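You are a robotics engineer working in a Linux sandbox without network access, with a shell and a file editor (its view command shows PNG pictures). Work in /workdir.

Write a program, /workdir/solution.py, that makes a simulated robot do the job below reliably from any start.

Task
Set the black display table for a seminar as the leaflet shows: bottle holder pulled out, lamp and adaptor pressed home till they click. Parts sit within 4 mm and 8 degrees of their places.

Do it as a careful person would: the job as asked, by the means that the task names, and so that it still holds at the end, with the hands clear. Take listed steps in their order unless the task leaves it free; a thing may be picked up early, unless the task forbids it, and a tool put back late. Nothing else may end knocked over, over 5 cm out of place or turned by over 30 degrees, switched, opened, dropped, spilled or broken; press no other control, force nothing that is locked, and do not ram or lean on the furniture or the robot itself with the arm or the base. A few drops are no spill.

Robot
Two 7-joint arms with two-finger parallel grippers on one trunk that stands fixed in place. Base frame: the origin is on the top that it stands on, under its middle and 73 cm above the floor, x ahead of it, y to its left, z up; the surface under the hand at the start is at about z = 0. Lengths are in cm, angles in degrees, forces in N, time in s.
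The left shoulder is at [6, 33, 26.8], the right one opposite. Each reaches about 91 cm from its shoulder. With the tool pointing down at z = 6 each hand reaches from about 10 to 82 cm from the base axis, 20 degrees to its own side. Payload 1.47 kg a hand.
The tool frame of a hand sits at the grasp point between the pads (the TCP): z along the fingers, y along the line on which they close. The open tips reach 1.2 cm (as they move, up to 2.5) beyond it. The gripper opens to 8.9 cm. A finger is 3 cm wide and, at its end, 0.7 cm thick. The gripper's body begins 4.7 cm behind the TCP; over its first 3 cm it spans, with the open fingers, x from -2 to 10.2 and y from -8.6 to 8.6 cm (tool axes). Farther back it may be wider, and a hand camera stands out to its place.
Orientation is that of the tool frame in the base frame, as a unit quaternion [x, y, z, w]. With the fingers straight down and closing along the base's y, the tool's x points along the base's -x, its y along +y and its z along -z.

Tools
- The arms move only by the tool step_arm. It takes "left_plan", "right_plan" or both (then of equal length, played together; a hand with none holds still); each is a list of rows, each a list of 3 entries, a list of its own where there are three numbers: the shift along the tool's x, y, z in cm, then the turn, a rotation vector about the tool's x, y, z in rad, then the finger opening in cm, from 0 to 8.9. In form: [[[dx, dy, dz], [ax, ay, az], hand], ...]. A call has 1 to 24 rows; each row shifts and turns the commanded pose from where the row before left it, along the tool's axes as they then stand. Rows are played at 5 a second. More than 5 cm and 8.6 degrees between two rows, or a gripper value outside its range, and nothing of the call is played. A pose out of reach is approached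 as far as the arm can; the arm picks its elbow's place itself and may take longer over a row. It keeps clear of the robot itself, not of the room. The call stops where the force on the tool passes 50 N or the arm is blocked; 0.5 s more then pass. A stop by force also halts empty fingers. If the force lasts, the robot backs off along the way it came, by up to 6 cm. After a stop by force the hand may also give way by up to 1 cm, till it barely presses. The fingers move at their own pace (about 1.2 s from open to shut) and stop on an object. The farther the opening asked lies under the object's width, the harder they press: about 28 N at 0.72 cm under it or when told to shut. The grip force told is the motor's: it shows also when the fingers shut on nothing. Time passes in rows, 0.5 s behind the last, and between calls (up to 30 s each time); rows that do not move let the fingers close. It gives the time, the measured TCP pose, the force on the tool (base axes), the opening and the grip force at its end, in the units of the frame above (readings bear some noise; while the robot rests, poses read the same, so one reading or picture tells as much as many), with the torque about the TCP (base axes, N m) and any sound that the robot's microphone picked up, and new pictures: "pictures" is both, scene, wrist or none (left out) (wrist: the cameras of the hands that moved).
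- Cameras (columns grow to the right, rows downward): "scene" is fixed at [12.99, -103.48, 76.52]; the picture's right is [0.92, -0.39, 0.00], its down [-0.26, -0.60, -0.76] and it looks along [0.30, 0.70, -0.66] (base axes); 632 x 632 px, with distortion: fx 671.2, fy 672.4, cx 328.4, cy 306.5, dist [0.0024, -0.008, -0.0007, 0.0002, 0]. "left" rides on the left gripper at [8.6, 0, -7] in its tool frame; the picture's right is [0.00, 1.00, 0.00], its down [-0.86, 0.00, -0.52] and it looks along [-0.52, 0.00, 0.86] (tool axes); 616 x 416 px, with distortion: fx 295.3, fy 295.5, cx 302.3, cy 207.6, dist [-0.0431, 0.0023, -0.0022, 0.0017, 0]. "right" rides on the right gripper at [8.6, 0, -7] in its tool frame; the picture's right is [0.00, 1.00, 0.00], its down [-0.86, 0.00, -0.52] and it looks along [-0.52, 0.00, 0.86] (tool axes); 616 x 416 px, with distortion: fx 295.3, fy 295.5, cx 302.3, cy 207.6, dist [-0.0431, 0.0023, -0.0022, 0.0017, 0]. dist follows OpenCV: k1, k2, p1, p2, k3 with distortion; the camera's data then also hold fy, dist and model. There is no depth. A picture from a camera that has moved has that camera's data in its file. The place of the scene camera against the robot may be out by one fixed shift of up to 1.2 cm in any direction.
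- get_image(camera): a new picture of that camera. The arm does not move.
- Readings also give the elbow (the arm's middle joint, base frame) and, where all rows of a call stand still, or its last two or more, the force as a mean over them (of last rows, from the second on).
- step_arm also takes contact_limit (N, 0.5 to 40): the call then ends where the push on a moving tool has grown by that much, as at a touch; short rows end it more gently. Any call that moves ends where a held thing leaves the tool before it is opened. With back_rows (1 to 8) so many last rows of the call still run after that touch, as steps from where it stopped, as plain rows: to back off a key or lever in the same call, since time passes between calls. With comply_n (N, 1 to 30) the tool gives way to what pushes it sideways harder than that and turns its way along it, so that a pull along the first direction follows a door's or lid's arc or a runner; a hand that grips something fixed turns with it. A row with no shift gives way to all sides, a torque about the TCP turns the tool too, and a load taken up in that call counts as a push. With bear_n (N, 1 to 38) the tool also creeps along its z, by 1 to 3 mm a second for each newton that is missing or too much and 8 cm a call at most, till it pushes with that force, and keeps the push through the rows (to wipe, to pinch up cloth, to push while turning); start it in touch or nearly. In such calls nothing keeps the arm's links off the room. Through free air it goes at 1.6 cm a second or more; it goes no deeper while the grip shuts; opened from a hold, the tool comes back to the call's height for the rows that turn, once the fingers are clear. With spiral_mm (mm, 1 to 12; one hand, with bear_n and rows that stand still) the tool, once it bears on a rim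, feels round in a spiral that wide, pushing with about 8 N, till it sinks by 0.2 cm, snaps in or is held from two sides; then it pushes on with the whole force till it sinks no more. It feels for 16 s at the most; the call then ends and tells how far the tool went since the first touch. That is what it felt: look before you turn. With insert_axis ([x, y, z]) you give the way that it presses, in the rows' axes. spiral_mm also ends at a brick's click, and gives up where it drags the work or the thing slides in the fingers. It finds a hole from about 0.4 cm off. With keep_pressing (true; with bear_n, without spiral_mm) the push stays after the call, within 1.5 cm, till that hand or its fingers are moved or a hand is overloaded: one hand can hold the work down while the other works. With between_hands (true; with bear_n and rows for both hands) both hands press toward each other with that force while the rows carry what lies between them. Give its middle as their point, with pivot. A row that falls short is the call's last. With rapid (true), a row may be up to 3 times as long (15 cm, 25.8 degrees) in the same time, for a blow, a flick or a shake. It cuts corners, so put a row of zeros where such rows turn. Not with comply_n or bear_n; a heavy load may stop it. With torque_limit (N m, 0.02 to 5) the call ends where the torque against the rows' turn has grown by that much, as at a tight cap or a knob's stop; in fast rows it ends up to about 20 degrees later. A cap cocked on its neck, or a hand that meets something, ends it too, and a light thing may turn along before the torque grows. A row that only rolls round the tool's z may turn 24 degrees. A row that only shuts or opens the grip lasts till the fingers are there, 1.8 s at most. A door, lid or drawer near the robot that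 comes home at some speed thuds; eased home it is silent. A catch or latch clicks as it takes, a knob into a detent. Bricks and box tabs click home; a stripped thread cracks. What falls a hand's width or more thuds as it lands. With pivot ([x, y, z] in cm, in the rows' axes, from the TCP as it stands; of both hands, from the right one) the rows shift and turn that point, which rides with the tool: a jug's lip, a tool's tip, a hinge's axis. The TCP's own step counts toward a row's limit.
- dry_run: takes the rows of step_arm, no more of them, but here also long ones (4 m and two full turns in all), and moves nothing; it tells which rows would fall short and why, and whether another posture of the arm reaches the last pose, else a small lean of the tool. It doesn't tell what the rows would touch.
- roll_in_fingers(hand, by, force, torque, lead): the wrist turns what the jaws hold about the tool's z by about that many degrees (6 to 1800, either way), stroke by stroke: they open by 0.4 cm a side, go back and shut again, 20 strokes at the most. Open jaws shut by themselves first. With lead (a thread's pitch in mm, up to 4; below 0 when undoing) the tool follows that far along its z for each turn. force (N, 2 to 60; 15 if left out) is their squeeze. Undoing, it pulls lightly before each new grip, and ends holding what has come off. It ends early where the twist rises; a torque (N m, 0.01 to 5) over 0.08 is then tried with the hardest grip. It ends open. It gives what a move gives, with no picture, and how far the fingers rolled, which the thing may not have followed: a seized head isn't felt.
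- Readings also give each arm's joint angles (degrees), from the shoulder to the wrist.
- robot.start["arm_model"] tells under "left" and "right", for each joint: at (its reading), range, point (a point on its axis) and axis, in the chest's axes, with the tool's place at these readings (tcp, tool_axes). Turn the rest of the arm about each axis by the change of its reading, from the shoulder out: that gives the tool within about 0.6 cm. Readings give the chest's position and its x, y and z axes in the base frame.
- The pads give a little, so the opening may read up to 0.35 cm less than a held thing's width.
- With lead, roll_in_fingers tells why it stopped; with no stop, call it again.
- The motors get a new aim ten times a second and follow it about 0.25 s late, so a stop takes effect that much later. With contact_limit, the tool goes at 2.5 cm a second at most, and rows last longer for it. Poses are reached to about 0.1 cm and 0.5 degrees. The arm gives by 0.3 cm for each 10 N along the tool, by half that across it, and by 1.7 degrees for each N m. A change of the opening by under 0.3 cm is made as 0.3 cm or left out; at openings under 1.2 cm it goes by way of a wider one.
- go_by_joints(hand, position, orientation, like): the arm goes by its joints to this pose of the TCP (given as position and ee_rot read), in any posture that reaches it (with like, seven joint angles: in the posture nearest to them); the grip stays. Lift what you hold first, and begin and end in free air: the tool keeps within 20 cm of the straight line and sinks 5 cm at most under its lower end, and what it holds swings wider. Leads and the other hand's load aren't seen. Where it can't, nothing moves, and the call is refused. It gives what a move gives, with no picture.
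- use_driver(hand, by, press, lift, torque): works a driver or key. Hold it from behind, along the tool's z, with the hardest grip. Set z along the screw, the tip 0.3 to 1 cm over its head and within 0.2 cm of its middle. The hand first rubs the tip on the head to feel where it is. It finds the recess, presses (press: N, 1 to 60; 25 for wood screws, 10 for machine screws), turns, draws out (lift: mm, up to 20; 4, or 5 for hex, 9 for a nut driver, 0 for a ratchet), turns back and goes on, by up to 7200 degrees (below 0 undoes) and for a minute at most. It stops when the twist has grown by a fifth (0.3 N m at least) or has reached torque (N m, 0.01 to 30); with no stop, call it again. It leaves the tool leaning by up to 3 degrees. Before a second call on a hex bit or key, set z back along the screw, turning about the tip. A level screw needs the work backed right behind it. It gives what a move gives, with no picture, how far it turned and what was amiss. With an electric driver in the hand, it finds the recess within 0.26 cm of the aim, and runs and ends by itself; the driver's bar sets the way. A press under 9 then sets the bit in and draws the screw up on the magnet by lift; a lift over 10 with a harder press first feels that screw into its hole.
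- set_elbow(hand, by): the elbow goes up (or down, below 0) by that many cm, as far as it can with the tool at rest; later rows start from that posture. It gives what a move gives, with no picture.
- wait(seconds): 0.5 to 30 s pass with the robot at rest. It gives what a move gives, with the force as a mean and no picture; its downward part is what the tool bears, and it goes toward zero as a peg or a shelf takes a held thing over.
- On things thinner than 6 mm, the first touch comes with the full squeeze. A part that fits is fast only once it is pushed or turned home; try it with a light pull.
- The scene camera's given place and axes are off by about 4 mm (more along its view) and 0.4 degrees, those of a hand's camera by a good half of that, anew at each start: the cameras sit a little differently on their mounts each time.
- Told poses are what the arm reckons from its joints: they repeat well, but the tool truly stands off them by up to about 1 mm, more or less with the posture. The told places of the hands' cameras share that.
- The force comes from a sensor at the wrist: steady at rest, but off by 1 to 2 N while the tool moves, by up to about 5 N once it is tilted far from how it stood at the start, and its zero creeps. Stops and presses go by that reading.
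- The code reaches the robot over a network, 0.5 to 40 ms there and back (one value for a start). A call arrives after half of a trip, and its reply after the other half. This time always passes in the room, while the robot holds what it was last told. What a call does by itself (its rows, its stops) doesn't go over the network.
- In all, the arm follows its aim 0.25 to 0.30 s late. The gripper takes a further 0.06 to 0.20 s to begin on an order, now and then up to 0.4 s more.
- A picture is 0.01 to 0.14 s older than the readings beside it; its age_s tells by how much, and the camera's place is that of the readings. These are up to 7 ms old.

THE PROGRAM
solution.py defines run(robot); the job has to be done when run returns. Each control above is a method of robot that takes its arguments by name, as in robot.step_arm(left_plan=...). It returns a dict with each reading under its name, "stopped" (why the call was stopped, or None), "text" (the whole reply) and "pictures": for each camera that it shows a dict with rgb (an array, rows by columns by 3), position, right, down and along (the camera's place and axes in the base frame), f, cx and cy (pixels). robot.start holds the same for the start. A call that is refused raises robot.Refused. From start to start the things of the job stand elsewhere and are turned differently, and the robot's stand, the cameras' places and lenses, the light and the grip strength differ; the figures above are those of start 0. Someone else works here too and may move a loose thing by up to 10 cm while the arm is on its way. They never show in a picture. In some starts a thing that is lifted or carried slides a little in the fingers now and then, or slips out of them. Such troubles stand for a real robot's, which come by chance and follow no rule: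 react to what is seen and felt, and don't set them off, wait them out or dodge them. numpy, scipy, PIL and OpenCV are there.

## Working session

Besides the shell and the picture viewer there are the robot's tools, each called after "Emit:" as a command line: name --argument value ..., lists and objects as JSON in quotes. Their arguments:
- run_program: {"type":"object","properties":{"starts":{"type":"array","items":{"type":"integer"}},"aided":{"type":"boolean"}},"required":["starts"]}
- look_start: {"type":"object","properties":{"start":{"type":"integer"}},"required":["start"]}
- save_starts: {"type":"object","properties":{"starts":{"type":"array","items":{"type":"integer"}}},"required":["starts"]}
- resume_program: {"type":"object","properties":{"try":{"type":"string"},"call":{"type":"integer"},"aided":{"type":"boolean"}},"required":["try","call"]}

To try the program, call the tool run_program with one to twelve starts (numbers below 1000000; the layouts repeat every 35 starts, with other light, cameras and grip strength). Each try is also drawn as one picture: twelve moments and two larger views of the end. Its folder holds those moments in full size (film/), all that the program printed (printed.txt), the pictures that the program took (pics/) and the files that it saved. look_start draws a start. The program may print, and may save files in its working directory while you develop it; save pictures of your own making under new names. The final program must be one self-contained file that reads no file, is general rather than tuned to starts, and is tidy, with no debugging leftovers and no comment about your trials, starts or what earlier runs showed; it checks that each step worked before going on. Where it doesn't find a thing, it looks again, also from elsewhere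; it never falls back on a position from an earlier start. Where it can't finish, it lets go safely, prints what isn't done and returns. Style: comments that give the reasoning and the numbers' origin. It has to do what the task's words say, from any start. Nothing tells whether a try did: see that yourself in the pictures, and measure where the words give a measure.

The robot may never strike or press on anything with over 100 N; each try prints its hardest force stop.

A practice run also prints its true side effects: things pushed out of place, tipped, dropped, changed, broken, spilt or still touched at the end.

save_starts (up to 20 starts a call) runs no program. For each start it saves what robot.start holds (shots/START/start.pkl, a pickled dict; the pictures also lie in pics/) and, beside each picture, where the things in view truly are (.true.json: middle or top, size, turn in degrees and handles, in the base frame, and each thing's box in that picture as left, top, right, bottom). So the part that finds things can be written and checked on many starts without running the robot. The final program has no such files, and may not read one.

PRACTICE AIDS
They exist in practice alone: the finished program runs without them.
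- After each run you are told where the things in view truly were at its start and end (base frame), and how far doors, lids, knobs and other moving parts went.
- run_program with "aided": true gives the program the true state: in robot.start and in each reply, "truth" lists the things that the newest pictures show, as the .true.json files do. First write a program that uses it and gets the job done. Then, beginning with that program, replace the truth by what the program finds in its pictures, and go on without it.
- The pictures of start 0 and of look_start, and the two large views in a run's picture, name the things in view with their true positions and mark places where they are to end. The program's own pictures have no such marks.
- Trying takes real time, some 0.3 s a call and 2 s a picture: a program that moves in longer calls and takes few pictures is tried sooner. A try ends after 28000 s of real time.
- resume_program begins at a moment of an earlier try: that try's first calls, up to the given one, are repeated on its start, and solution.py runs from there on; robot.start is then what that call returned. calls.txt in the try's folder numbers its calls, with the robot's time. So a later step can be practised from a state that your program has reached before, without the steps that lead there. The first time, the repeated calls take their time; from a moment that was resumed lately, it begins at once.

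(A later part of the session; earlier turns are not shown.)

View /workdir/v/a.png

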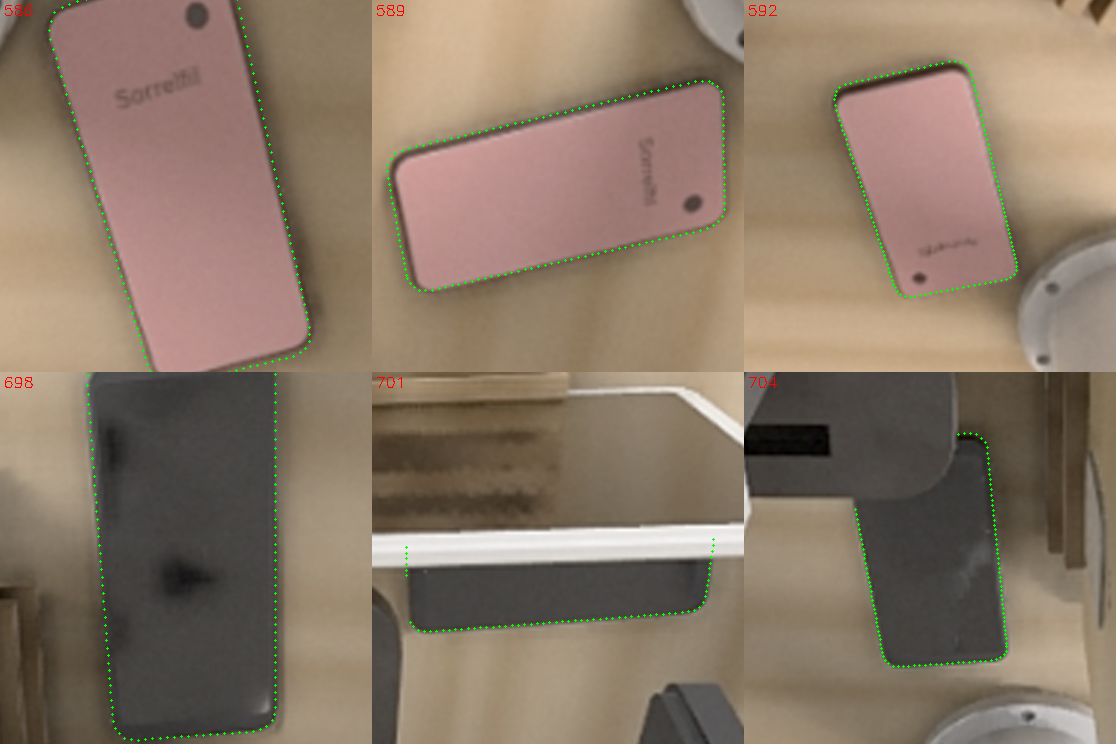

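```bash
cd /workdir && wc -l src/* && cat src/10_geometry* src/20_shapes*
```

```text
   109 src/10_geometry.py
   176 src/20_shapes.py
   173 src/30_camera.py
   154 src/35_fitting.py
   369 src/40_parts.py
   156 src/50_arm.py
   288 src/55_motion.py
   230 src/60_planning.py
   299 src/70_sight.py
   325 src/80_job.py
  2279 total
import collections
import contextlib
import functools
import heapq
import itertools

import cv2
import numpy as np
from scipy.spatial.transform import Rotation

HANDS = ("left", "right")
UP = np.array([0.0, 0.0, 1.0])


class Trouble(Exception):
    """A step did not work; the message says what was seen or felt."""


class Blocked(Trouble):
    """The robot would not make a move, or did not get to its end."""


class Struck(Trouble):
    """The arm hit something in what was taken for free air."""


# ---------------------------------------------------------------------------
# Poses: 4 x 4 matrices, lengths in cm, angles in degrees unless named otherwise
# ---------------------------------------------------------------------------

def at(x=0.0, y=0.0, z=0.0):
    pose = np.eye(4)
    pose[:3, 3] = x, y, z
    return pose


def turn(axis, degrees):
    i, j = {"x": (1, 2), "y": (2, 0), "z": (0, 1)}[axis]
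    c, s = np.cos(np.radians(degrees)), np.sin(np.radians(degrees))
    pose = np.eye(4)
    pose[i, i], pose[i, j], pose[j, i], pose[j, j] = c, -s, s, c
    return pose


def flat(x, y, yaw, z=0.0):
    return at(x, y, z) @ turn("z", yaw)


def raised(pose, by, up=UP):
    return at(*by * up) @ pose


def twist(six):
    """The pose made of a shift (cm) and a rotation vector (rad)."""
    pose = at(*six[:3])
    pose[:3, :3] = cv2.Rodrigues(np.array(six[3:], float))[0]
    return pose


def rotation_vector(pose):
    return cv2.Rodrigues(np.ascontiguousarray(pose[:3, :3]))[0].ravel()


def inverse(pose):
    back = np.eye(4)
    back[:3, :3] = pose[:3, :3].T
    back[:3, 3] = -pose[:3, :3].T @ pose[:3, 3]
    return back


def carry(pose, points):
    return np.asarray(points, float) @ pose[:3, :3].T + pose[:3, 3]


def place_of(pose):
    return pose[:3, 3]


def yaw_of(pose):
    return np.degrees(np.arctan2(pose[1, 0], pose[0, 0]))


def level_frame(pose):
    """The upright frame at the pose whose x lies under the pose's x."""
    return flat(pose[0, 3], pose[1, 3], yaw_of(pose), pose[2, 3])


def length(vectors):
    return np.linalg.norm(vectors, axis=-1)


def unit(vectors):
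    return vectors / np.maximum(length(vectors), 1e-9)[..., None]


def gap(a, b):
    """Distance (cm) and angle (degrees) between two poses."""
    return length(place_of(a) - place_of(b)), np.degrees(length(rotation_vector(inverse(a) @ b)))


def between(a, b, share):
    """The pose that share of the way from a to b, along a straight line."""
    pose = a @ twist([0, 0, 0, *(share * rotation_vector(inverse(a) @ b))])
    pose[:3, 3] = place_of(a) + share * (place_of(b) - place_of(a))
    return pose


# Fingers straight down, closing along y, the hand's camera on the robot's side.
DOWN = turn("y", 180)
# ---------------------------------------------------------------------------
# Shapes: what a thing looks like (pieces, marks) and what room it takes (boxes)
# ---------------------------------------------------------------------------

def box_corners(low, high):
    return np.array(list(itertools.product(*zip(low, high))), float)


def ring(radius, z, x=0.0, y=0.0, count=24):
    angle = np.linspace(0, 2 * np.pi, count, endpoint=False)
    return np.column_stack([x + radius * np.cos(angle), y + radius * np.sin(angle), np.full(count, z)])


def oblong(x, y, z, deep, wide):
    """The corners of a level rectangle about (x, y), anticlockwise."""
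    return np.array([(x + i * deep / 2, y + j * wide / 2, z) for i, j in ((-1, -1), (1, -1), (1, 1), (-1, 1))])


def along(corners, spacing, closed=True):
    """Evenly spaced points on a polyline, with its direction there."""
    if closed:
        corners = np.vstack([corners, corners[:1]])
    legs = np.diff(corners, axis=0)
    ends = np.cumsum(length(legs))
    count = max(2, int(round(ends[-1] / spacing)))
    way = (np.arange(count) + 0.5) * ends[-1] / count
    leg = np.searchsorted(ends, way)
    directions = unit(legs[leg])
    return corners[leg + 1] - (ends[leg] - way)[:, None] * directions, directions


class Piece:
    """A convex piece of a thing: the hull of its corners."""

    def __init__(self, corners, paint=None):
        self.corners, self.paint = np.array(corners, float), paint

    @classmethod
    def box(cls, low, high, paint=None, radii=0.05):
        """A box whose edges are rounded, by one radius or by one for each axis."""
        ball = np.vstack([ring(np.cos(angle), np.sin(angle), count=16) for angle in np.radians(range(-90, 91, 30))])
        return cls(np.vstack([corner + ball * radii for corner in
                              box_corners(np.add(low, radii), np.subtract(high, radii))]), paint)

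    @classmethod
    def rod(cls, levels, paint=None, x=0.0):
        """A round, upright piece, given by pairs of radius and height."""
        return cls(np.vstack([ring(radius, z, x) for radius, z in levels]), paint)


class Mark:
    """A line on a face, anticlockwise about the face's normal; without a normal, a band
    round a rod. paint is the colour on its left, or 'light' or 'dark' if that side is
    just the lighter or darker one."""

    def __init__(self, corners, paint=None, normal=UP, closed=True):
        self.corners, self.paint = np.array(corners, float), paint
        self.normal, self.closed = normal, closed


class Lines:
    """Points on the lines that a camera sees of a shape, in the shape's frame."""

    def __init__(self, points, directions, outward, paints):
        self.points, self.directions, self.outward, self.paints = points, directions, outward, paints

    def only(self, keep):
        return Lines(self.points[keep], self.directions[keep], self.outward[keep], self.paints[keep])

    def __len__(self):
        return len(self.points)


class Shape:
    """faces are level Marks of one colour each, by which the thing is sought from above."""

    def __init__(self, pieces=(), marks=(), faces=(), spacing=0.3):
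        self.pieces, self.marks, self.faces, self.spacing = list(pieces), list(marks), faces, spacing
        self.middle = np.vstack([part.corners for part in self.pieces + self.marks]).mean(axis=0)

    def lines(self, eye):
        """The pieces' outlines and the marks that face the eye."""
        ahead = unit(self.middle - eye)
        across = unit(np.cross(ahead, np.eye(3)[np.argmin(np.abs(ahead))]))
        screen = np.array([across, np.cross(ahead, across)]).T

        def on_screen(points):
            return (points - eye) @ screen / np.maximum((points - eye) @ ahead, 0.5)[:, None]

        found, hulls = [], []
        for piece in self.pieces:
            order = cv2.convexHull(on_screen(piece.corners).astype(np.float32), returnPoints=False).ravel()
            points, directions = along(piece.corners[order], self.spacing)
            outward = unit(np.cross(directions, points - eye))
            outward *= np.sign(((points - piece.corners.mean(axis=0)) * outward).sum(axis=1))[:, None]
            found.append([points, directions, outward, piece.paint])
            hulls.append(on_screen(piece.corners[order]))
        # Where two pieces overlap in the picture, neither shows an outline.
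        for i, part in enumerate(found):
            spots = on_screen(part[0] + 0.1 * part[2])
            free = np.ones(len(spots), bool)
            for hull in hulls[:i] + hulls[i + 1:]:
                side, reach = np.roll(hull, -1, axis=0) - hull, spots[:, None] - hull
                free &= (side[:, 0] * reach[..., 1] - side[:, 1] * reach[..., 0] < 0).any(axis=1)
            part[:3] = [column[free] for column in part[:3]]
        for mark in self.marks:
            points, directions = along(mark.corners, self.spacing, mark.closed)
            normals = unit(points * [1, 1, 0]) if mark.normal is None else np.tile(mark.normal, (len(points), 1))
            facing = (unit(eye - points) * normals).sum(axis=1) > 0.25
            found.append([points[facing], directions[facing], np.cross(directions, normals)[facing], mark.paint])
        return Lines(*(np.vstack([part[i] for part in found]) for i in range(3)),
                     np.concatenate([np.full(len(part[0]), part[3] or "", "U8") for part in found]))

    def faces_lying(self, turned, paints):
        """The faces that it shows to the sky when it is turned so; paints has its pieces' colours."""
        faces = []
        for paint in dict.fromkeys(paints):
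            corners = carry(turned, np.vstack([piece.corners for piece, own in zip(self.pieces, paints) if own == paint]))
            rim = cv2.convexHull(corners[:, :2].astype(np.float32))[:, 0]
            faces.append(Mark(np.column_stack([rim, np.full(len(rim), 0.7 * corners[:, 2].max())]), paint))
        return faces


class Box:
    """A box from low to high in the frame pose, its upright edges rounded by corner."""

    def __init__(self, low, high, corner=0.0, pose=np.eye(4)):
        self.low, self.high = np.array(low, float), np.array(high, float)
        self.corner, self.pose = corner, pose

    def placed(self, pose):
        return Box(self.low, self.high, self.corner, pose @ self.pose)

    @property
    def corners(self):
        return carry(self.pose, box_corners(self.low, self.high))

    def hides(self, eye, points, margin=0.0):
        """Which of the points lie behind this box, seen from the eye."""
        back = inverse(self.pose)
        start = carry(back, eye)
        ray = carry(back, points) - start
        ray[np.abs(ray) < 1e-9] = 1e-9
        one, other = (self.low - margin - start) / ray, (self.high + margin - start) / ray
        enter, leave = np.minimum(one, other).max(axis=1), np.maximum(one, other).min(axis=1)
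        return (enter < leave) & (leave > 0) & (enter < 1 - (0.05 + 2 * margin) / length(ray))

    def spheres(self):
        """The box filled with spheres, for a thing that the hand carries."""
        size = self.high - self.low
        radius = max(min(size.min() / 2, 0.8), min(self.corner, size.min() / 2))
        steps = [np.linspace(low + radius, high - radius, int(np.ceil((high - low - 2 * radius) / 1.5 - 1e-6)) + 1)
                 for low, high in zip(self.low, self.high)]
        centres = carry(self.pose, list(itertools.product(*steps)))
        return np.column_stack([centres, np.full(len(centres), radius)])


def beyond(a, b):
    """The distance from a square corner, of a point that lies a and b outside its two sides."""
    return np.sqrt(np.maximum(a, 0) ** 2 + np.maximum(b, 0) ** 2) + np.minimum(np.maximum(a, b), 0)


class Obstacles:
    """Boxes, stacked so that many spheres can be tested against them at once."""

    def __init__(self, boxes):
        backs = np.array([at(*-(box.low + box.high) / 2) @ inverse(box.pose) for box in boxes])
        self.turns, self.shifts = backs[:, :3, :3].transpose(1, 2, 0).copy(), backs[:, :3, 3].T[:, None]
        self.corners = np.array([box.corner for box in boxes])
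        self.halves = np.array([(box.high - box.low) / 2 - [box.corner, box.corner, 0] for box in boxes]).T[:, None]

    def clearances(self, spheres):
        """Each sphere's distance from each box; below 0 inside."""
        spheres = spheres.reshape(-1, 4)
        x, y, z = np.abs(spheres[:, :3] @ self.turns + self.shifts) - self.halves
        return beyond(beyond(x, y) - self.corners, z) - spheres[:, 3:]
```

```bash
cd /workdir && cat src/40_parts* 
```

```text
# ---------------------------------------------------------------------------
# The things of the job. Sizes were measured with the hand cameras and by touch.
# ---------------------------------------------------------------------------

# The table's frame: origin on the worktop under the middle of its front edge,
# x away from the robot, y to the left.
TOP = 6.7                      # height of the table's top
POCKET = (9.92, 6.85)          # for the pen block; its rim stands 0.2 proud
SOCKET = (10.42, -10.11)       # for the adaptor; its plate stands 0.3 proud
LAMP_FOOT = (9.92, -22.29)     # for the post; its rim stands 0.2 proud
SLOT_X, LONG_SLOT_Y, SHORT_SLOT_Y = 2.74, -1.49, -18.43
SLOT_WIDTH, SLOT_DEPTH = 1.46, 1.3
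HOLDER_Y, HOLDER_TRAVEL = 18.35, 8.6
HOLDER_HOLE = 4.4              # the middle of its hole, behind its front
BLOCK_HOLES = (-1.6, 1.6)
HUB = 5.6                      # the lamp head's socket lies this far along its x
STAND, REST = 1.2, 0.85        # heights of what stands in a wooden stand, or in the adaptor's rest
COLLARS = ((3.0, 4.5), (2.8, -4.7), (-3.2, -4.7))   # on the marker board: the post's, and the markers'
WEDGE = 33                     # degrees by which a device leans in its slot
ALL_ROUND = range(0, 360, 30)
ROLLS = (0, 12, -12)
HEAD_PAINTS, HEAD_GRIPS = ["white", "white", "cream"], [(-1.5, 0, 0), (-4.5, 0, 0), (5.5, 0, 0)]
PHONE_GRIPS = [(0, 0, 1.5), (0, 0, 4.5), (0, 0, -3)]
SPARE = 1.2       # the fingers open this much wider than what they take or leave
VIEW_RISE = 9.0   # from this far above a grip, the camera has the part in its middle

WORKTOP = Box((-60, -200, -20), (200, 200, 0))
# Other jobs stand to both sides, with leaflets of their own at the back. There are walls
# behind the bench and at its left end; far to the right, nothing is known to be free.
SURROUNDINGS = [Box((-15, 42, 0), (5, 46, 4)), Box((-15, 46, 0), (45, 110, 7)), Box((13, 53, 0), (45, 110, 35)),
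                Box((-15, -110, 0), (45, -47, 7)), Box((10, -110, 0), (45, -49, 35)),
                Box((42, -200, 0), (60, 200, 200)), Box((-200, 114, 0), (60, 200, 200)),
                Box((-200, -200, 0), (60, -90, 200))]


def centred(size, corner=0.0):
    return Box(-np.array(size) / 2, np.array(size) / 2, corner)


# A way to take a part: the width held, and the tool's pose in the part's frame.
# A rough grip serves to move the part, but not to fit it.
Grip = collections.namedtuple("Grip", "cost width tool rough")


def cost_of(option):
    return option.cost


def grips_from_above(point, yaws, width, bite, cost=0.0, rough=False, shifts=(0,), rolls=(0,), lean=45):
    """Grips whose tips reach bite under the point. To keep off things beside the part,
    the tool may shift or pitch between the pads, or roll a little against them;
    it then stays higher, so that the tips' corners go no deeper."""
    grips = []
    for yaw, shift, roll, pitch in itertools.product(yaws, shifts, rolls, range(-lean, lean + 1, 15)):
        higher = 1.5 * abs(np.sin(np.radians(pitch))) + (width + SPARE) / 2 * abs(np.sin(np.radians(roll)))
        tool = (at(*point) @ at(0, 0, higher - bite / 2) @ turn("z", yaw) @ at(shift, 0, 0) @ DOWN
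                @ turn("x", roll) @ at(0, 0, bite / 2) @ turn("y", pitch) @ at(0, 0, -tip_reach(width)))
        grips.append(Grip(cost + abs(pitch) / 10 + abs(roll) / 4 + 1.5 * abs(shift), width, tool, rough or roll != 0))
    return grips


# A way for a part to rest: how it is then turned, the height of its middle,
# the faces that it shows to the sky, and the grips that take it so.
Stance = collections.namedtuple("Stance", "turned level faces grips")
ON_SIDE, ON_OTHER_SIDE, ON_EDGE, UPSIDE_DOWN = turn("x", 90), turn("x", -90), turn("y", 90), turn("x", 180)
ABOUT_FACE = turn("z", 180)
THIN = (STAND, 0, TOP)   # a thin part's floors: it begins in a stand, but may land on its end anywhere
DEVICE = (*THIN, 3, TOP - SLOT_DEPTH)   # a device also on its stand's top, or in its slot


class Part:
    """A thing, with its pose once it has been found. The frame of a loose part lies
    in its middle, z up as it stands; floors are the heights on which it can stand so.
    flips are turns that leave its outline the same, and tell weighs a picture's evidence for one."""

    def __init__(self, name, shape, boxes, grips=(), alike=(0,), floors=(0, TOP), tell=None, flips=(ABOUT_FACE,)):
        self.name, self.shape, self.boxes, self.floors = name, shape, boxes, floors
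        self.tell, self.flips = tell, [np.eye(4), *flips]
        self.stances = [Stance(np.eye(4), -boxes[0].low[2], shape and shape.faces, sorted(grips, key=cost_of))]
        self.alike = [turn("z", yaw) for yaw in alike]   # turns that leave it the same
        self.pose = None
        self.lost = None    # its pose when it was last lost sight of
        self.stand = None   # its pose in its wooden stand, once it has been taken from there
        self.shots = []     # the pictures that it was found in, till its ends are told apart

    def may_lie(self, turns, paints, points, others=()):
        """Add stances in which it may land after a fall. It is then taken at one of the points, or
        roughly at one of the others, with the tips 0.25 cm over the surface or as deep as they go."""
        for turned in turns:
            corners = self.boxes[0].placed(turned).corners
            size, grips, done = np.ptp(corners, axis=0), [], set()
            for point, (across, yaws) in itertools.product([*points, *others], [(1, (0, 180)), (0, (90, 270))]):
                width, spot = size[across], np.r_[carry(turned, point)[:2].round(2), corners[:, 2].max()]
                spot[across] = 0
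                # A finger under its foot would be in the way at its seat; a flat part has no foot.
                rough = (abs(turned[across, 2]) > 0.5 and width > size.min()) or point in others
                if width < WIDE - SPARE and (across, *spot) not in done:
                    done.add((across, *spot))
                    grips += grips_from_above(spot, yaws, width, min(size[2] - 0.25, 4.2), 1 + rough, rough,
                                              rolls=ROLLS if size[2] > 2.5 and point in points[:1] else (0,), lean=60)
            self.stances.append(Stance(turned, -corners[:, 2].min(), self.shape.faces_lying(turned, paints), sorted(
                (grip._replace(tool=inverse(turned) @ grip.tool) for grip in grips), key=cost_of)))
        return self

    def likeness(self, pose, stance):
        """The cosine of the angle by which the pose is tilted out of the stance."""
        return max((pose @ alike)[2, :3] @ stance.turned[2, :3] for alike in self.alike)

    @property
    def stance(self):
        return max(self.stances, key=functools.partial(self.likeness, self.pose))

    def strayed(self, pose):
        """How far across the bench its foot would have gone since it was lost, from 0 to 1 for 10 cm."""
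        if self.lost is None:
            return 0.0
        foot = self.boxes[0].corners[::2]
        return min(1.0, *(length((carry(pose @ alike, foot) - carry(self.lost, foot))[:, :2]).mean() / 10 for alike in self.alike))

    def turn_by(self, flip):
        """Apply the flip. Of the like poses that result, keep the one that its stance's grips are for."""
        self.pose = self.pose @ flip
        top = self.stance.turned[2, :3]
        self.pose = max((self.pose @ alike for alike in self.alike), key=lambda pose: round(pose[2, :3] @ top, 3))

    @property
    def is_thin(self):
        return STAND in self.floors

    @property
    def up(self):
        """The way by which a hand comes to it and lifts it: straight up, unless it leans."""
        return self.pose[:3, :3] @ self.stance.turned[2, :3]

    def spheres(self):
        return np.vstack([box.spheres() for box in self.boxes])

    def offset(self, pose):
        """Distance and angle between the part and pose, turns that leave it the same aside."""
        if len(self.alike) == len(ALL_ROUND):
            return gap(self.pose, pose)[0], np.degrees(np.arccos(min(1.0, self.pose[:3, 2] @ pose[:3, 2])))
        return min((gap(self.pose @ alike, pose) for alike in self.alike), key=lambda both: both[1])

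    def is_end_on(self, tool):
        """Whether it is long and lies along the hand's gaze, which then cannot tell where it ends."""
        return self.boxes[0].low[0] < -3.2 and abs(self.pose[:3, 1] @ tool[:3, 1]) > 0.7

    def stands_at(self, floor):
        return self.pose is not None and self.pose[2, 2] > 0.9 and abs(self.pose[2, 3] + self.boxes[0].low[2] - floor) < 0.3

    def placed(self):
        return [] if self.pose is None else [box.placed(self.pose) for box in self.boxes]


def gap_at_hub(pose, shot, boxes):
    """The lamp head's side shows a gap between its socket and its diffuser, 3.5 cm from
    the middle. Gives how much more that place stands out than its like at the other end."""
    eye = carry(inverse(pose), shot.eye)
    points = carry(pose, [[[(end * (x + dx), 1.25 * np.sign(eye[1]), z) for dx in (-0.3, 0, 0.3) for z in (-0.7, -0.4)]
                           for x in (1.8, 3.5, 5.2)] for end in (1, -1)])
    if abs(eye[1]) < 0.25 * eye[2] or not shot.sees(points.reshape(-1, 3), boxes).all():
        return 0.0
    colours = pick(shot.smooth, shot.project(points)).mean(axis=2)
    contrast = length(np.diff(colours, axis=1)).sum(axis=1) / (length(colours).mean(axis=1) + 25)
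    return contrast[0] - contrast[1]


def red_back(pose, shot, boxes):
    """The phone's back is red. At a glancing angle it only mirrors the room, as its screen does."""
    side = unit(shot.eye - place_of(pose)) @ pose[:3, 1]
    points = carry(pose, [(x, 0.4 * np.sign(side), z) for x in (-2, -1, 0, 1, 2) for z in (-3, -1, 1, 3, 5)])
    points = points[shot.sees(points, boxes)]
    if abs(side) < 0.4 or len(points) < 4:
        return 0.0
    return np.sign(side) * (np.percentile(pick(shot.painted("red"), shot.project(points)), 70) - 0.4)


def showing(features, body):
    """A tell that counts the points of a part's small features that are seen, less those
    that are not although the Box body leaves them in view."""
    def tell(pose, shot, boxes):
        found = fit(features, pose, [shot], boxes + [body.placed(pose)], spread(0.05, 0.05, 0.05), leaps=0)
        return (found.support - 0.3) * found.count / 15
    return tell


def make_parts():
    holes = [Mark(ring(0.73, 2.15, hole), "dark") for hole in BLOCK_HOLES]
    pins = [Piece.rod([(0.2, -2.95), (0.2, -1.25)], "light", x) for x in (-0.95, 0.95)]
    port = [Mark(oblong(0, 0, 2.98, 0.82, 0.28), "dark")]
    # The tablet has its screen in a white frame on one side, and a grey pad on the other.
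    sides = [Mark(carry(ON_SIDE, oblong(0, 0, 0.44, 19.2, 12)), "dark", (0, -1, 0)),
             Mark(carry(ON_OTHER_SIDE, oblong(0, 0.75, 0.5, 5.55, 5.55)), None, (0, 1, 0))]
    # The lamp head is a bar, with a socket and a diffuser under it.
    head = Shape([Piece.box((-6.9, -1.3, 0.2), (6.9, 1.3, 1), "white", 0.15),
                  Piece.box((4.3, -1.3, -1), (6.9, 1.3, 0.2), "white"), Piece.box((-6.5, -1.1, -1), (2.7, 1.1, 0.2))],
                 [Mark(carry(UPSIDE_DOWN, oblong(x, 0, 1, *size)), paint, -UP)
                  for x, size, paint in ((HUB, (1.25, 1.25), "dark"), (-1.9, (9.2, 2.2), "cream"))],
                 [Mark(oblong(0, 0, 1, 13.8, 2.6), "white")])

    def marker(name):
        return Part(name, Shape([Piece.rod([(0.68, 2.1), (0.66, 5.74), (0.54, 5.86)], "purple"),
                                 Piece.rod([(0.7, -5.85), (0.7, 2.1)], "white")],
                                [Mark(ring(0.7, 2.1), "purple", normal=None)], [Mark(ring(0.65, 5.6), "purple")]),
                    [centred((1.4, 1.4, 11.8), 0.7)],
                    grips_from_above((0, 0, 5.9), ALL_ROUND, 1.4, 3.2), ALL_ROUND, floors=THIN
                    ).may_lie([ON_SIDE], ["purple", "white"], [(0, 0, 3), (0, 0, 0.5), (0, 0, 4.8)], [(0, 0, -2.5), (0, 0, -4.8)])

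    def edge_grips(top):
        return [grip for bite, cost in ((3.2, 0), (2, 2.5)) for grip in grips_from_above((0, 0, top), (0, 180), 0.8, bite, cost)]

    parts = [
        Part("table",
             Shape(marks=[Mark(oblong(*POCKET, TOP + 0.2, 4.15, 6.95), "light"),
                          Mark(oblong(*SOCKET, TOP + 0.15, 8.39, 8.39), "white"),
                          Mark(oblong(*LAMP_FOOT, TOP + 0.2, 2.11, 2.11), "light"),
                          Mark(oblong(SLOT_X, LONG_SLOT_Y, TOP, SLOT_WIDTH, 23.41), "dark"),
                          Mark(oblong(SLOT_X, SHORT_SLOT_Y, TOP, SLOT_WIDTH, 8.43), "dark")],
                   faces=[Mark(oblong(7.5, 0, TOP, 15, 54.6), "black"), Mark(oblong(*SOCKET, TOP, 8.4, 8.4), "white")],
                   spacing=0.4),
             [Box((0, -27.3, 4.9), (40.2, 27.3, TOP), corner=3)]),
        # The leaflet's frame lies under the middle of its lower edge; it leans back by 27 degrees.
        Part("leaflet",
             Shape(marks=[Mark([(5.4, 21, TOP + 10.7), (0, 21, TOP + 0.1), (0, -21, TOP + 0.1), (5.4, -21, TOP + 10.7)],
                               "white", normal=(-0.89, 0, 0.45), closed=False)], spacing=0.8),
             [Box((0, -21, 0), (1, 21, 29.7), pose=at(0, 0, TOP) @ turn("y", 27)),
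              Box((7, -21, TOP), (19.3, 21, TOP + 14))]),
        # The holder's frame is the table's, moved to the holder's middle line and out with it.
        Part("bottle holder",
             Shape([Piece.box((-1.7, -1.02, 5.3), (-0.15, 1.02, 7.25), "green", 0.2)],
                   [Mark(ring(3.05, 6.2, HOLDER_HOLE, count=48))]),
             [Box((0, -4.1, 0.8), (11.6, 4.1, 6.2)), Box((-1.75, -1, 5.3), (0, 1, 7.25))],
             grips_from_above((-2.05, 0, 7.1), (0, 180), 2.0, 1.9)),
        Part("marker board", None, [Box((-6, -7, -1.8), (6, 7, STAND - 1.8))]
             + [centred((2.6, 2.6, 3.6)).placed(at(x, y)) for x, y in COLLARS]),
        Part("device block", None, [centred((17, 9, 3))]),
        Part("adaptor rest", Shape([Piece.box((-3.2, -2.2, -1.25), (3.2, 2.2, 1.25))],
                                   faces=[Mark(oblong(0, 0, 1.25, 6.4, 4.4), "timber")]),
             [centred((6.4, 4.4, 2.5))], alike=(0, 180), floors=[0]),
        Part("pen block",
             Shape([Piece.box((-3, -1.6, -2.2), (3, 1.6, 2.15), "green", 0.1)], holes,
                   [Mark(oblong(0, 0, 2.2, 6, 3.2), "green")]),
             [centred((6, 3.2, 4.4))],
             grips_from_above((0, 0, 2.2), (0, 180), 3.2, 1.8, shifts=(0, 1.5, -1.5), rolls=ROLLS)
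             + grips_from_above((0, 0, 2.2), (90, 270), 6.0, 1.8, cost=0.7, shifts=(0, 1, -1)), (0, 180),
             tell=showing(Shape(marks=holes), centred((5, 2.2, 3.4))), flips=[UPSIDE_DOWN]
             ).may_lie([ON_SIDE, ON_EDGE, UPSIDE_DOWN], ["green"], [(0, 0, 0.9), (0, 0, 1.6)], [(-2, 0, -1), (2, 0, -1)]),
        marker("first marker"), marker("second marker"),
        Part("adaptor",
             Shape([Piece.box((-2.15, -1.47, -1.25), (2.15, 1.47, 2.97), "blue", 0.5), *pins], port,
                   [Mark(oblong(0, 0, 2.7, 4.4, 3), "blue")]),
             [centred((4.4, 3, 5.9))],
             grips_from_above((0, 0, 2.95), (0, 180), 3.0, 2.8, shifts=(0, 1, -1))
             + grips_from_above((0, 0, 2.95), (0, 180), 3.0, 1.8, cost=1.5, shifts=(0, 1, -1), rolls=ROLLS)
             + grips_from_above((0, 0, 2.95), (90, 270), 4.4, 2.8, cost=0.7, shifts=(0, 0.7, -0.7)),
             (0, 180), floors=(0, REST, TOP),
             tell=showing(Shape(pins, port, spacing=0.2), Box((-2, -1.3, -1.1), (2, 1.3, 2.6))),
             flips=[at(0, 0, 0.86) @ turn("y", angle) @ at(0, 0, -0.86) for angle in (90, 180, 270)]
             ).may_lie([ON_SIDE, ON_EDGE, UPSIDE_DOWN], ["blue"], [(0, 0, 0.5), (0, 0, 1.5)], [(-1.3, 0, 0.5), (1.3, 0, 0.5)]),
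        Part("lamp post",
             Shape([Piece.box((-0.6, -0.6, -8.5), (0.6, 0.6, 8.5), None, 0.05)],
                   [Mark(oblong(0, 0, 8.5, 1.2, 1.2))], [Mark(oblong(0, 0, 8.5, 1.2, 1.2), "white")]),
             [centred((1.2, 1.2, 17))],
             grips_from_above((0, 0, 8.5), (0, 90, 180, 270), 1.2, 3.5), (0, 90, 180, 270), floors=THIN
             ).may_lie([ON_SIDE], ["white"], [(0, 0, 3), (0, 0, -1), (0, 0, 7)], [(0, 0, -4), (0, 0, -7)]),
        Part("lamp head", head, [centred((13.8, 2.6, 2))],
             grips_from_above((5.3, 0, 1), (0, 180), 2.6, 1.6, rolls=ROLLS)
             + [grip for x in (3, 0.5, -2.5, -5) for grip in
                grips_from_above((x, 0, 1), (0, 180), 2.6, 1.6, cost=abs(x) / 3, rough=True, rolls=ROLLS)],
             tell=lambda pose, *more: (gap_at_hub if pose[2, 2] > 0.9 else showing(head, centred((9, 1, 1))))(pose, *more)
             ).may_lie([ON_SIDE, ON_OTHER_SIDE], HEAD_PAINTS, [(1.5, 0, 0)], HEAD_GRIPS
             ).may_lie([ON_EDGE, UPSIDE_DOWN], HEAD_PAINTS, [], HEAD_GRIPS),
        Part("bottle",
             Shape([Piece.rod([(1.51, 6.85), (1.51, 8.3), (1.43, 8.38)], "teal"),
                    Piece.rod([(2.35, -8.3), (2.9, -7.75), (2.9, 1.7), (2.5, 3.6), (1.8, 5.4), (1.25, 6.85)])],
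                   [Mark(ring(1.51, 6.85), "teal", normal=None)], [Mark(ring(1.55, 8.1), "teal")]),
             [Box((-2.9, -2.9, -8.3), (2.9, 2.9, 3.7), 2.9), Box((-2.3, -2.3, 1.7), (2.3, 2.3, 6.3), 2.3),
              Box((-1.55, -1.55, 5.2), (1.55, 1.55, 8.3), 1.55)],
             grips_from_above((0, 0, 8.3), ALL_ROUND, 3.1, 1.8), ALL_ROUND
             ).may_lie([ON_SIDE], ["teal", "water"], [(0, 0, -0.5), (0, 0, 1)], [(0, 0, -3.5)]),
        # The devices' screens face along their -y.
        Part("tablet",
             Shape([Piece.box((-10.5, -0.44, -6.9), (10.5, 0.38, 7.05), None, (0.8, 0.2, 0.8))],
                   faces=[Mark(oblong(0, 0, 6.8, 21, 0.8), "white")], spacing=0.5),
             [centred((21.3, 1, 13.8))], edge_grips(6.9),
             floors=DEVICE, tell=showing(Shape(marks=sides), centred((19, 0.2, 12)))),
        Part("phone",
             Shape([Piece.box((-3.35, -0.36, -7), (3.35, 0.4, 7.03), None, (0.85, 0.2, 0.85))],
                   faces=[Mark(oblong(0, 0, 5.5, 6.8, 0.8), "red")]),
             [centred((6.8, 0.8, 14))], edge_grips(7),
             floors=DEVICE, tell=red_back, flips=[ABOUT_FACE, UPSIDE_DOWN, UPSIDE_DOWN @ ABOUT_FACE]
             ).may_lie([ON_SIDE], ["red"], [], PHONE_GRIPS).may_lie([ON_OTHER_SIDE], ["black"], [], PHONE_GRIPS)]
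    return {part.name: part for part in parts}


class Seat:
    """Where a part goes: its pose when home, in the frame of the thing that takes it.
    It enters by depth. A device in a slot then comes to lean back. For a thin part,
    ledge is how far before its seat the table's top is bare, to try its length on."""

    def __init__(self, part, base, home, depth, clicks=False, leans=False, ledge=0.0):
        self.part, self.base, self.home = part, base, home
        self.depth, self.clicks, self.leans, self.ledge = depth, clicks, leans, ledge
        self.clicked = False

    def leaned(self, degrees):
        """Turned about the slot's middle, with the lower corner kept on the slot's floor."""
        pivot = at(0, 0, self.part.boxes[0].low[2] + self.depth / 2)
        return (self.base.pose @ self.home @ at(0, 0, 0.5 * np.sin(np.radians(degrees)))
                @ pivot @ turn("x", -degrees) @ inverse(pivot))

    @classmethod
    def stop(cls, part, table, pose):
        """A place for the part to wait: its wooden stand, or just a surface."""
        return cls(part, table, inverse(table.pose) @ pose, 2.4 if pose is part.stand else 0.0)

    @property
    def pose(self):
        """Where the hand brings the part. At 6 degrees a device is sure to tip the
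        right way, and the hand keeps off the lamp."""
        return self.leaned(6 if self.leans else 0)

    @property
    def rest(self):
        """Where the part ends. A device wedges in its slot."""
        return self.leaned(WEDGE if self.leans else 0)

    def is_near(self, pose):
        return self.base.pose is not None and min(gap(pose, self.rest)[0], gap(pose, self.pose)[0]) < 2.5

    @property
    def filled(self):
        """A device can sit anywhere along its slot, so there the task's 4 mm are checked with
        0.7 mm to spare. Else a part is held to its place by its hole, or is far from it."""
        if self.part.pose is None or self.base.pose is None or (self.clicks and not self.clicked):
            return False
        distance, angle = self.part.offset(self.rest)
        centred = not self.leans or abs(place_of(inverse(self.rest) @ self.part.pose)[0]) < 0.33
        return centred and distance < 0.7 and angle < 8

    def parting(self, tool, width):
        """The tool poses and openings by which the hand leaves the part. A device is
        let down on the nearer finger, which backs off to 0.5 cm behind its top edge and 1.5 cm under it."""
        if not self.leans:
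            # A finger that lies under the part has to come out from there first.
            out = [tool @ at(0, 0, -5)] * int(abs(tool[2, 1]) > 0.5)
            return [(pose, width + SPARE) for pose in (tool, *out, raised([tool, *out][-1], VIEW_RISE))]
        upright = self.leaned(0) @ inverse(self.pose) @ tool
        back = self.base.pose[:3, 0] * (7.0 / 2 - 8.0)
        end = at(*back) @ raised(upright, self.leaned(0)[2, 3] + self.part.boxes[0].high[2] - 1.6 - upright[2, 3])
        return [(tool, width + 0.6), (end, 7.0), (raised(end, VIEW_RISE), 7.0)]


def make_seats(parts):
    """The seats, in the leaflet's order."""
    table, block, post = parts["table"], parts["pen block"], parts["lamp post"]
    seats = [Seat(block, table, flat(*POCKET, 90, 6.9), 2.2)]
    seats += [Seat(parts[name], block, at(hole, 0, 4.45), 3.65)
              for name, hole in zip(("first marker", "second marker"), BLOCK_HOLES)]
    seats += [Seat(parts["adaptor"], table, flat(*SOCKET, 90, 8.3), 1.65, clicks=True),
              Seat(post, table, flat(*LAMP_FOOT, 0, 12.7), 2.7, clicks=True, ledge=2.2),
              Seat(parts["lamp head"], post, flat(0, 0, -90, 8.3) @ at(-HUB, 0, 0), 1.2, clicks=True),
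              Seat(parts["bottle"], parts["bottle holder"], at(HOLDER_HOLE, 0, 9.5), 5.0),
              Seat(parts["tablet"], table, flat(SLOT_X, LONG_SLOT_Y, 90, TOP - SLOT_DEPTH + 6.9),
                   SLOT_DEPTH, leans=True, ledge=1.5),
              Seat(parts["phone"], table, flat(SLOT_X, SHORT_SLOT_Y, 90, TOP - SLOT_DEPTH + 7),
                   SLOT_DEPTH, leans=True, ledge=1.5)]
    return {seat.part.name: seat for seat in seats}
```

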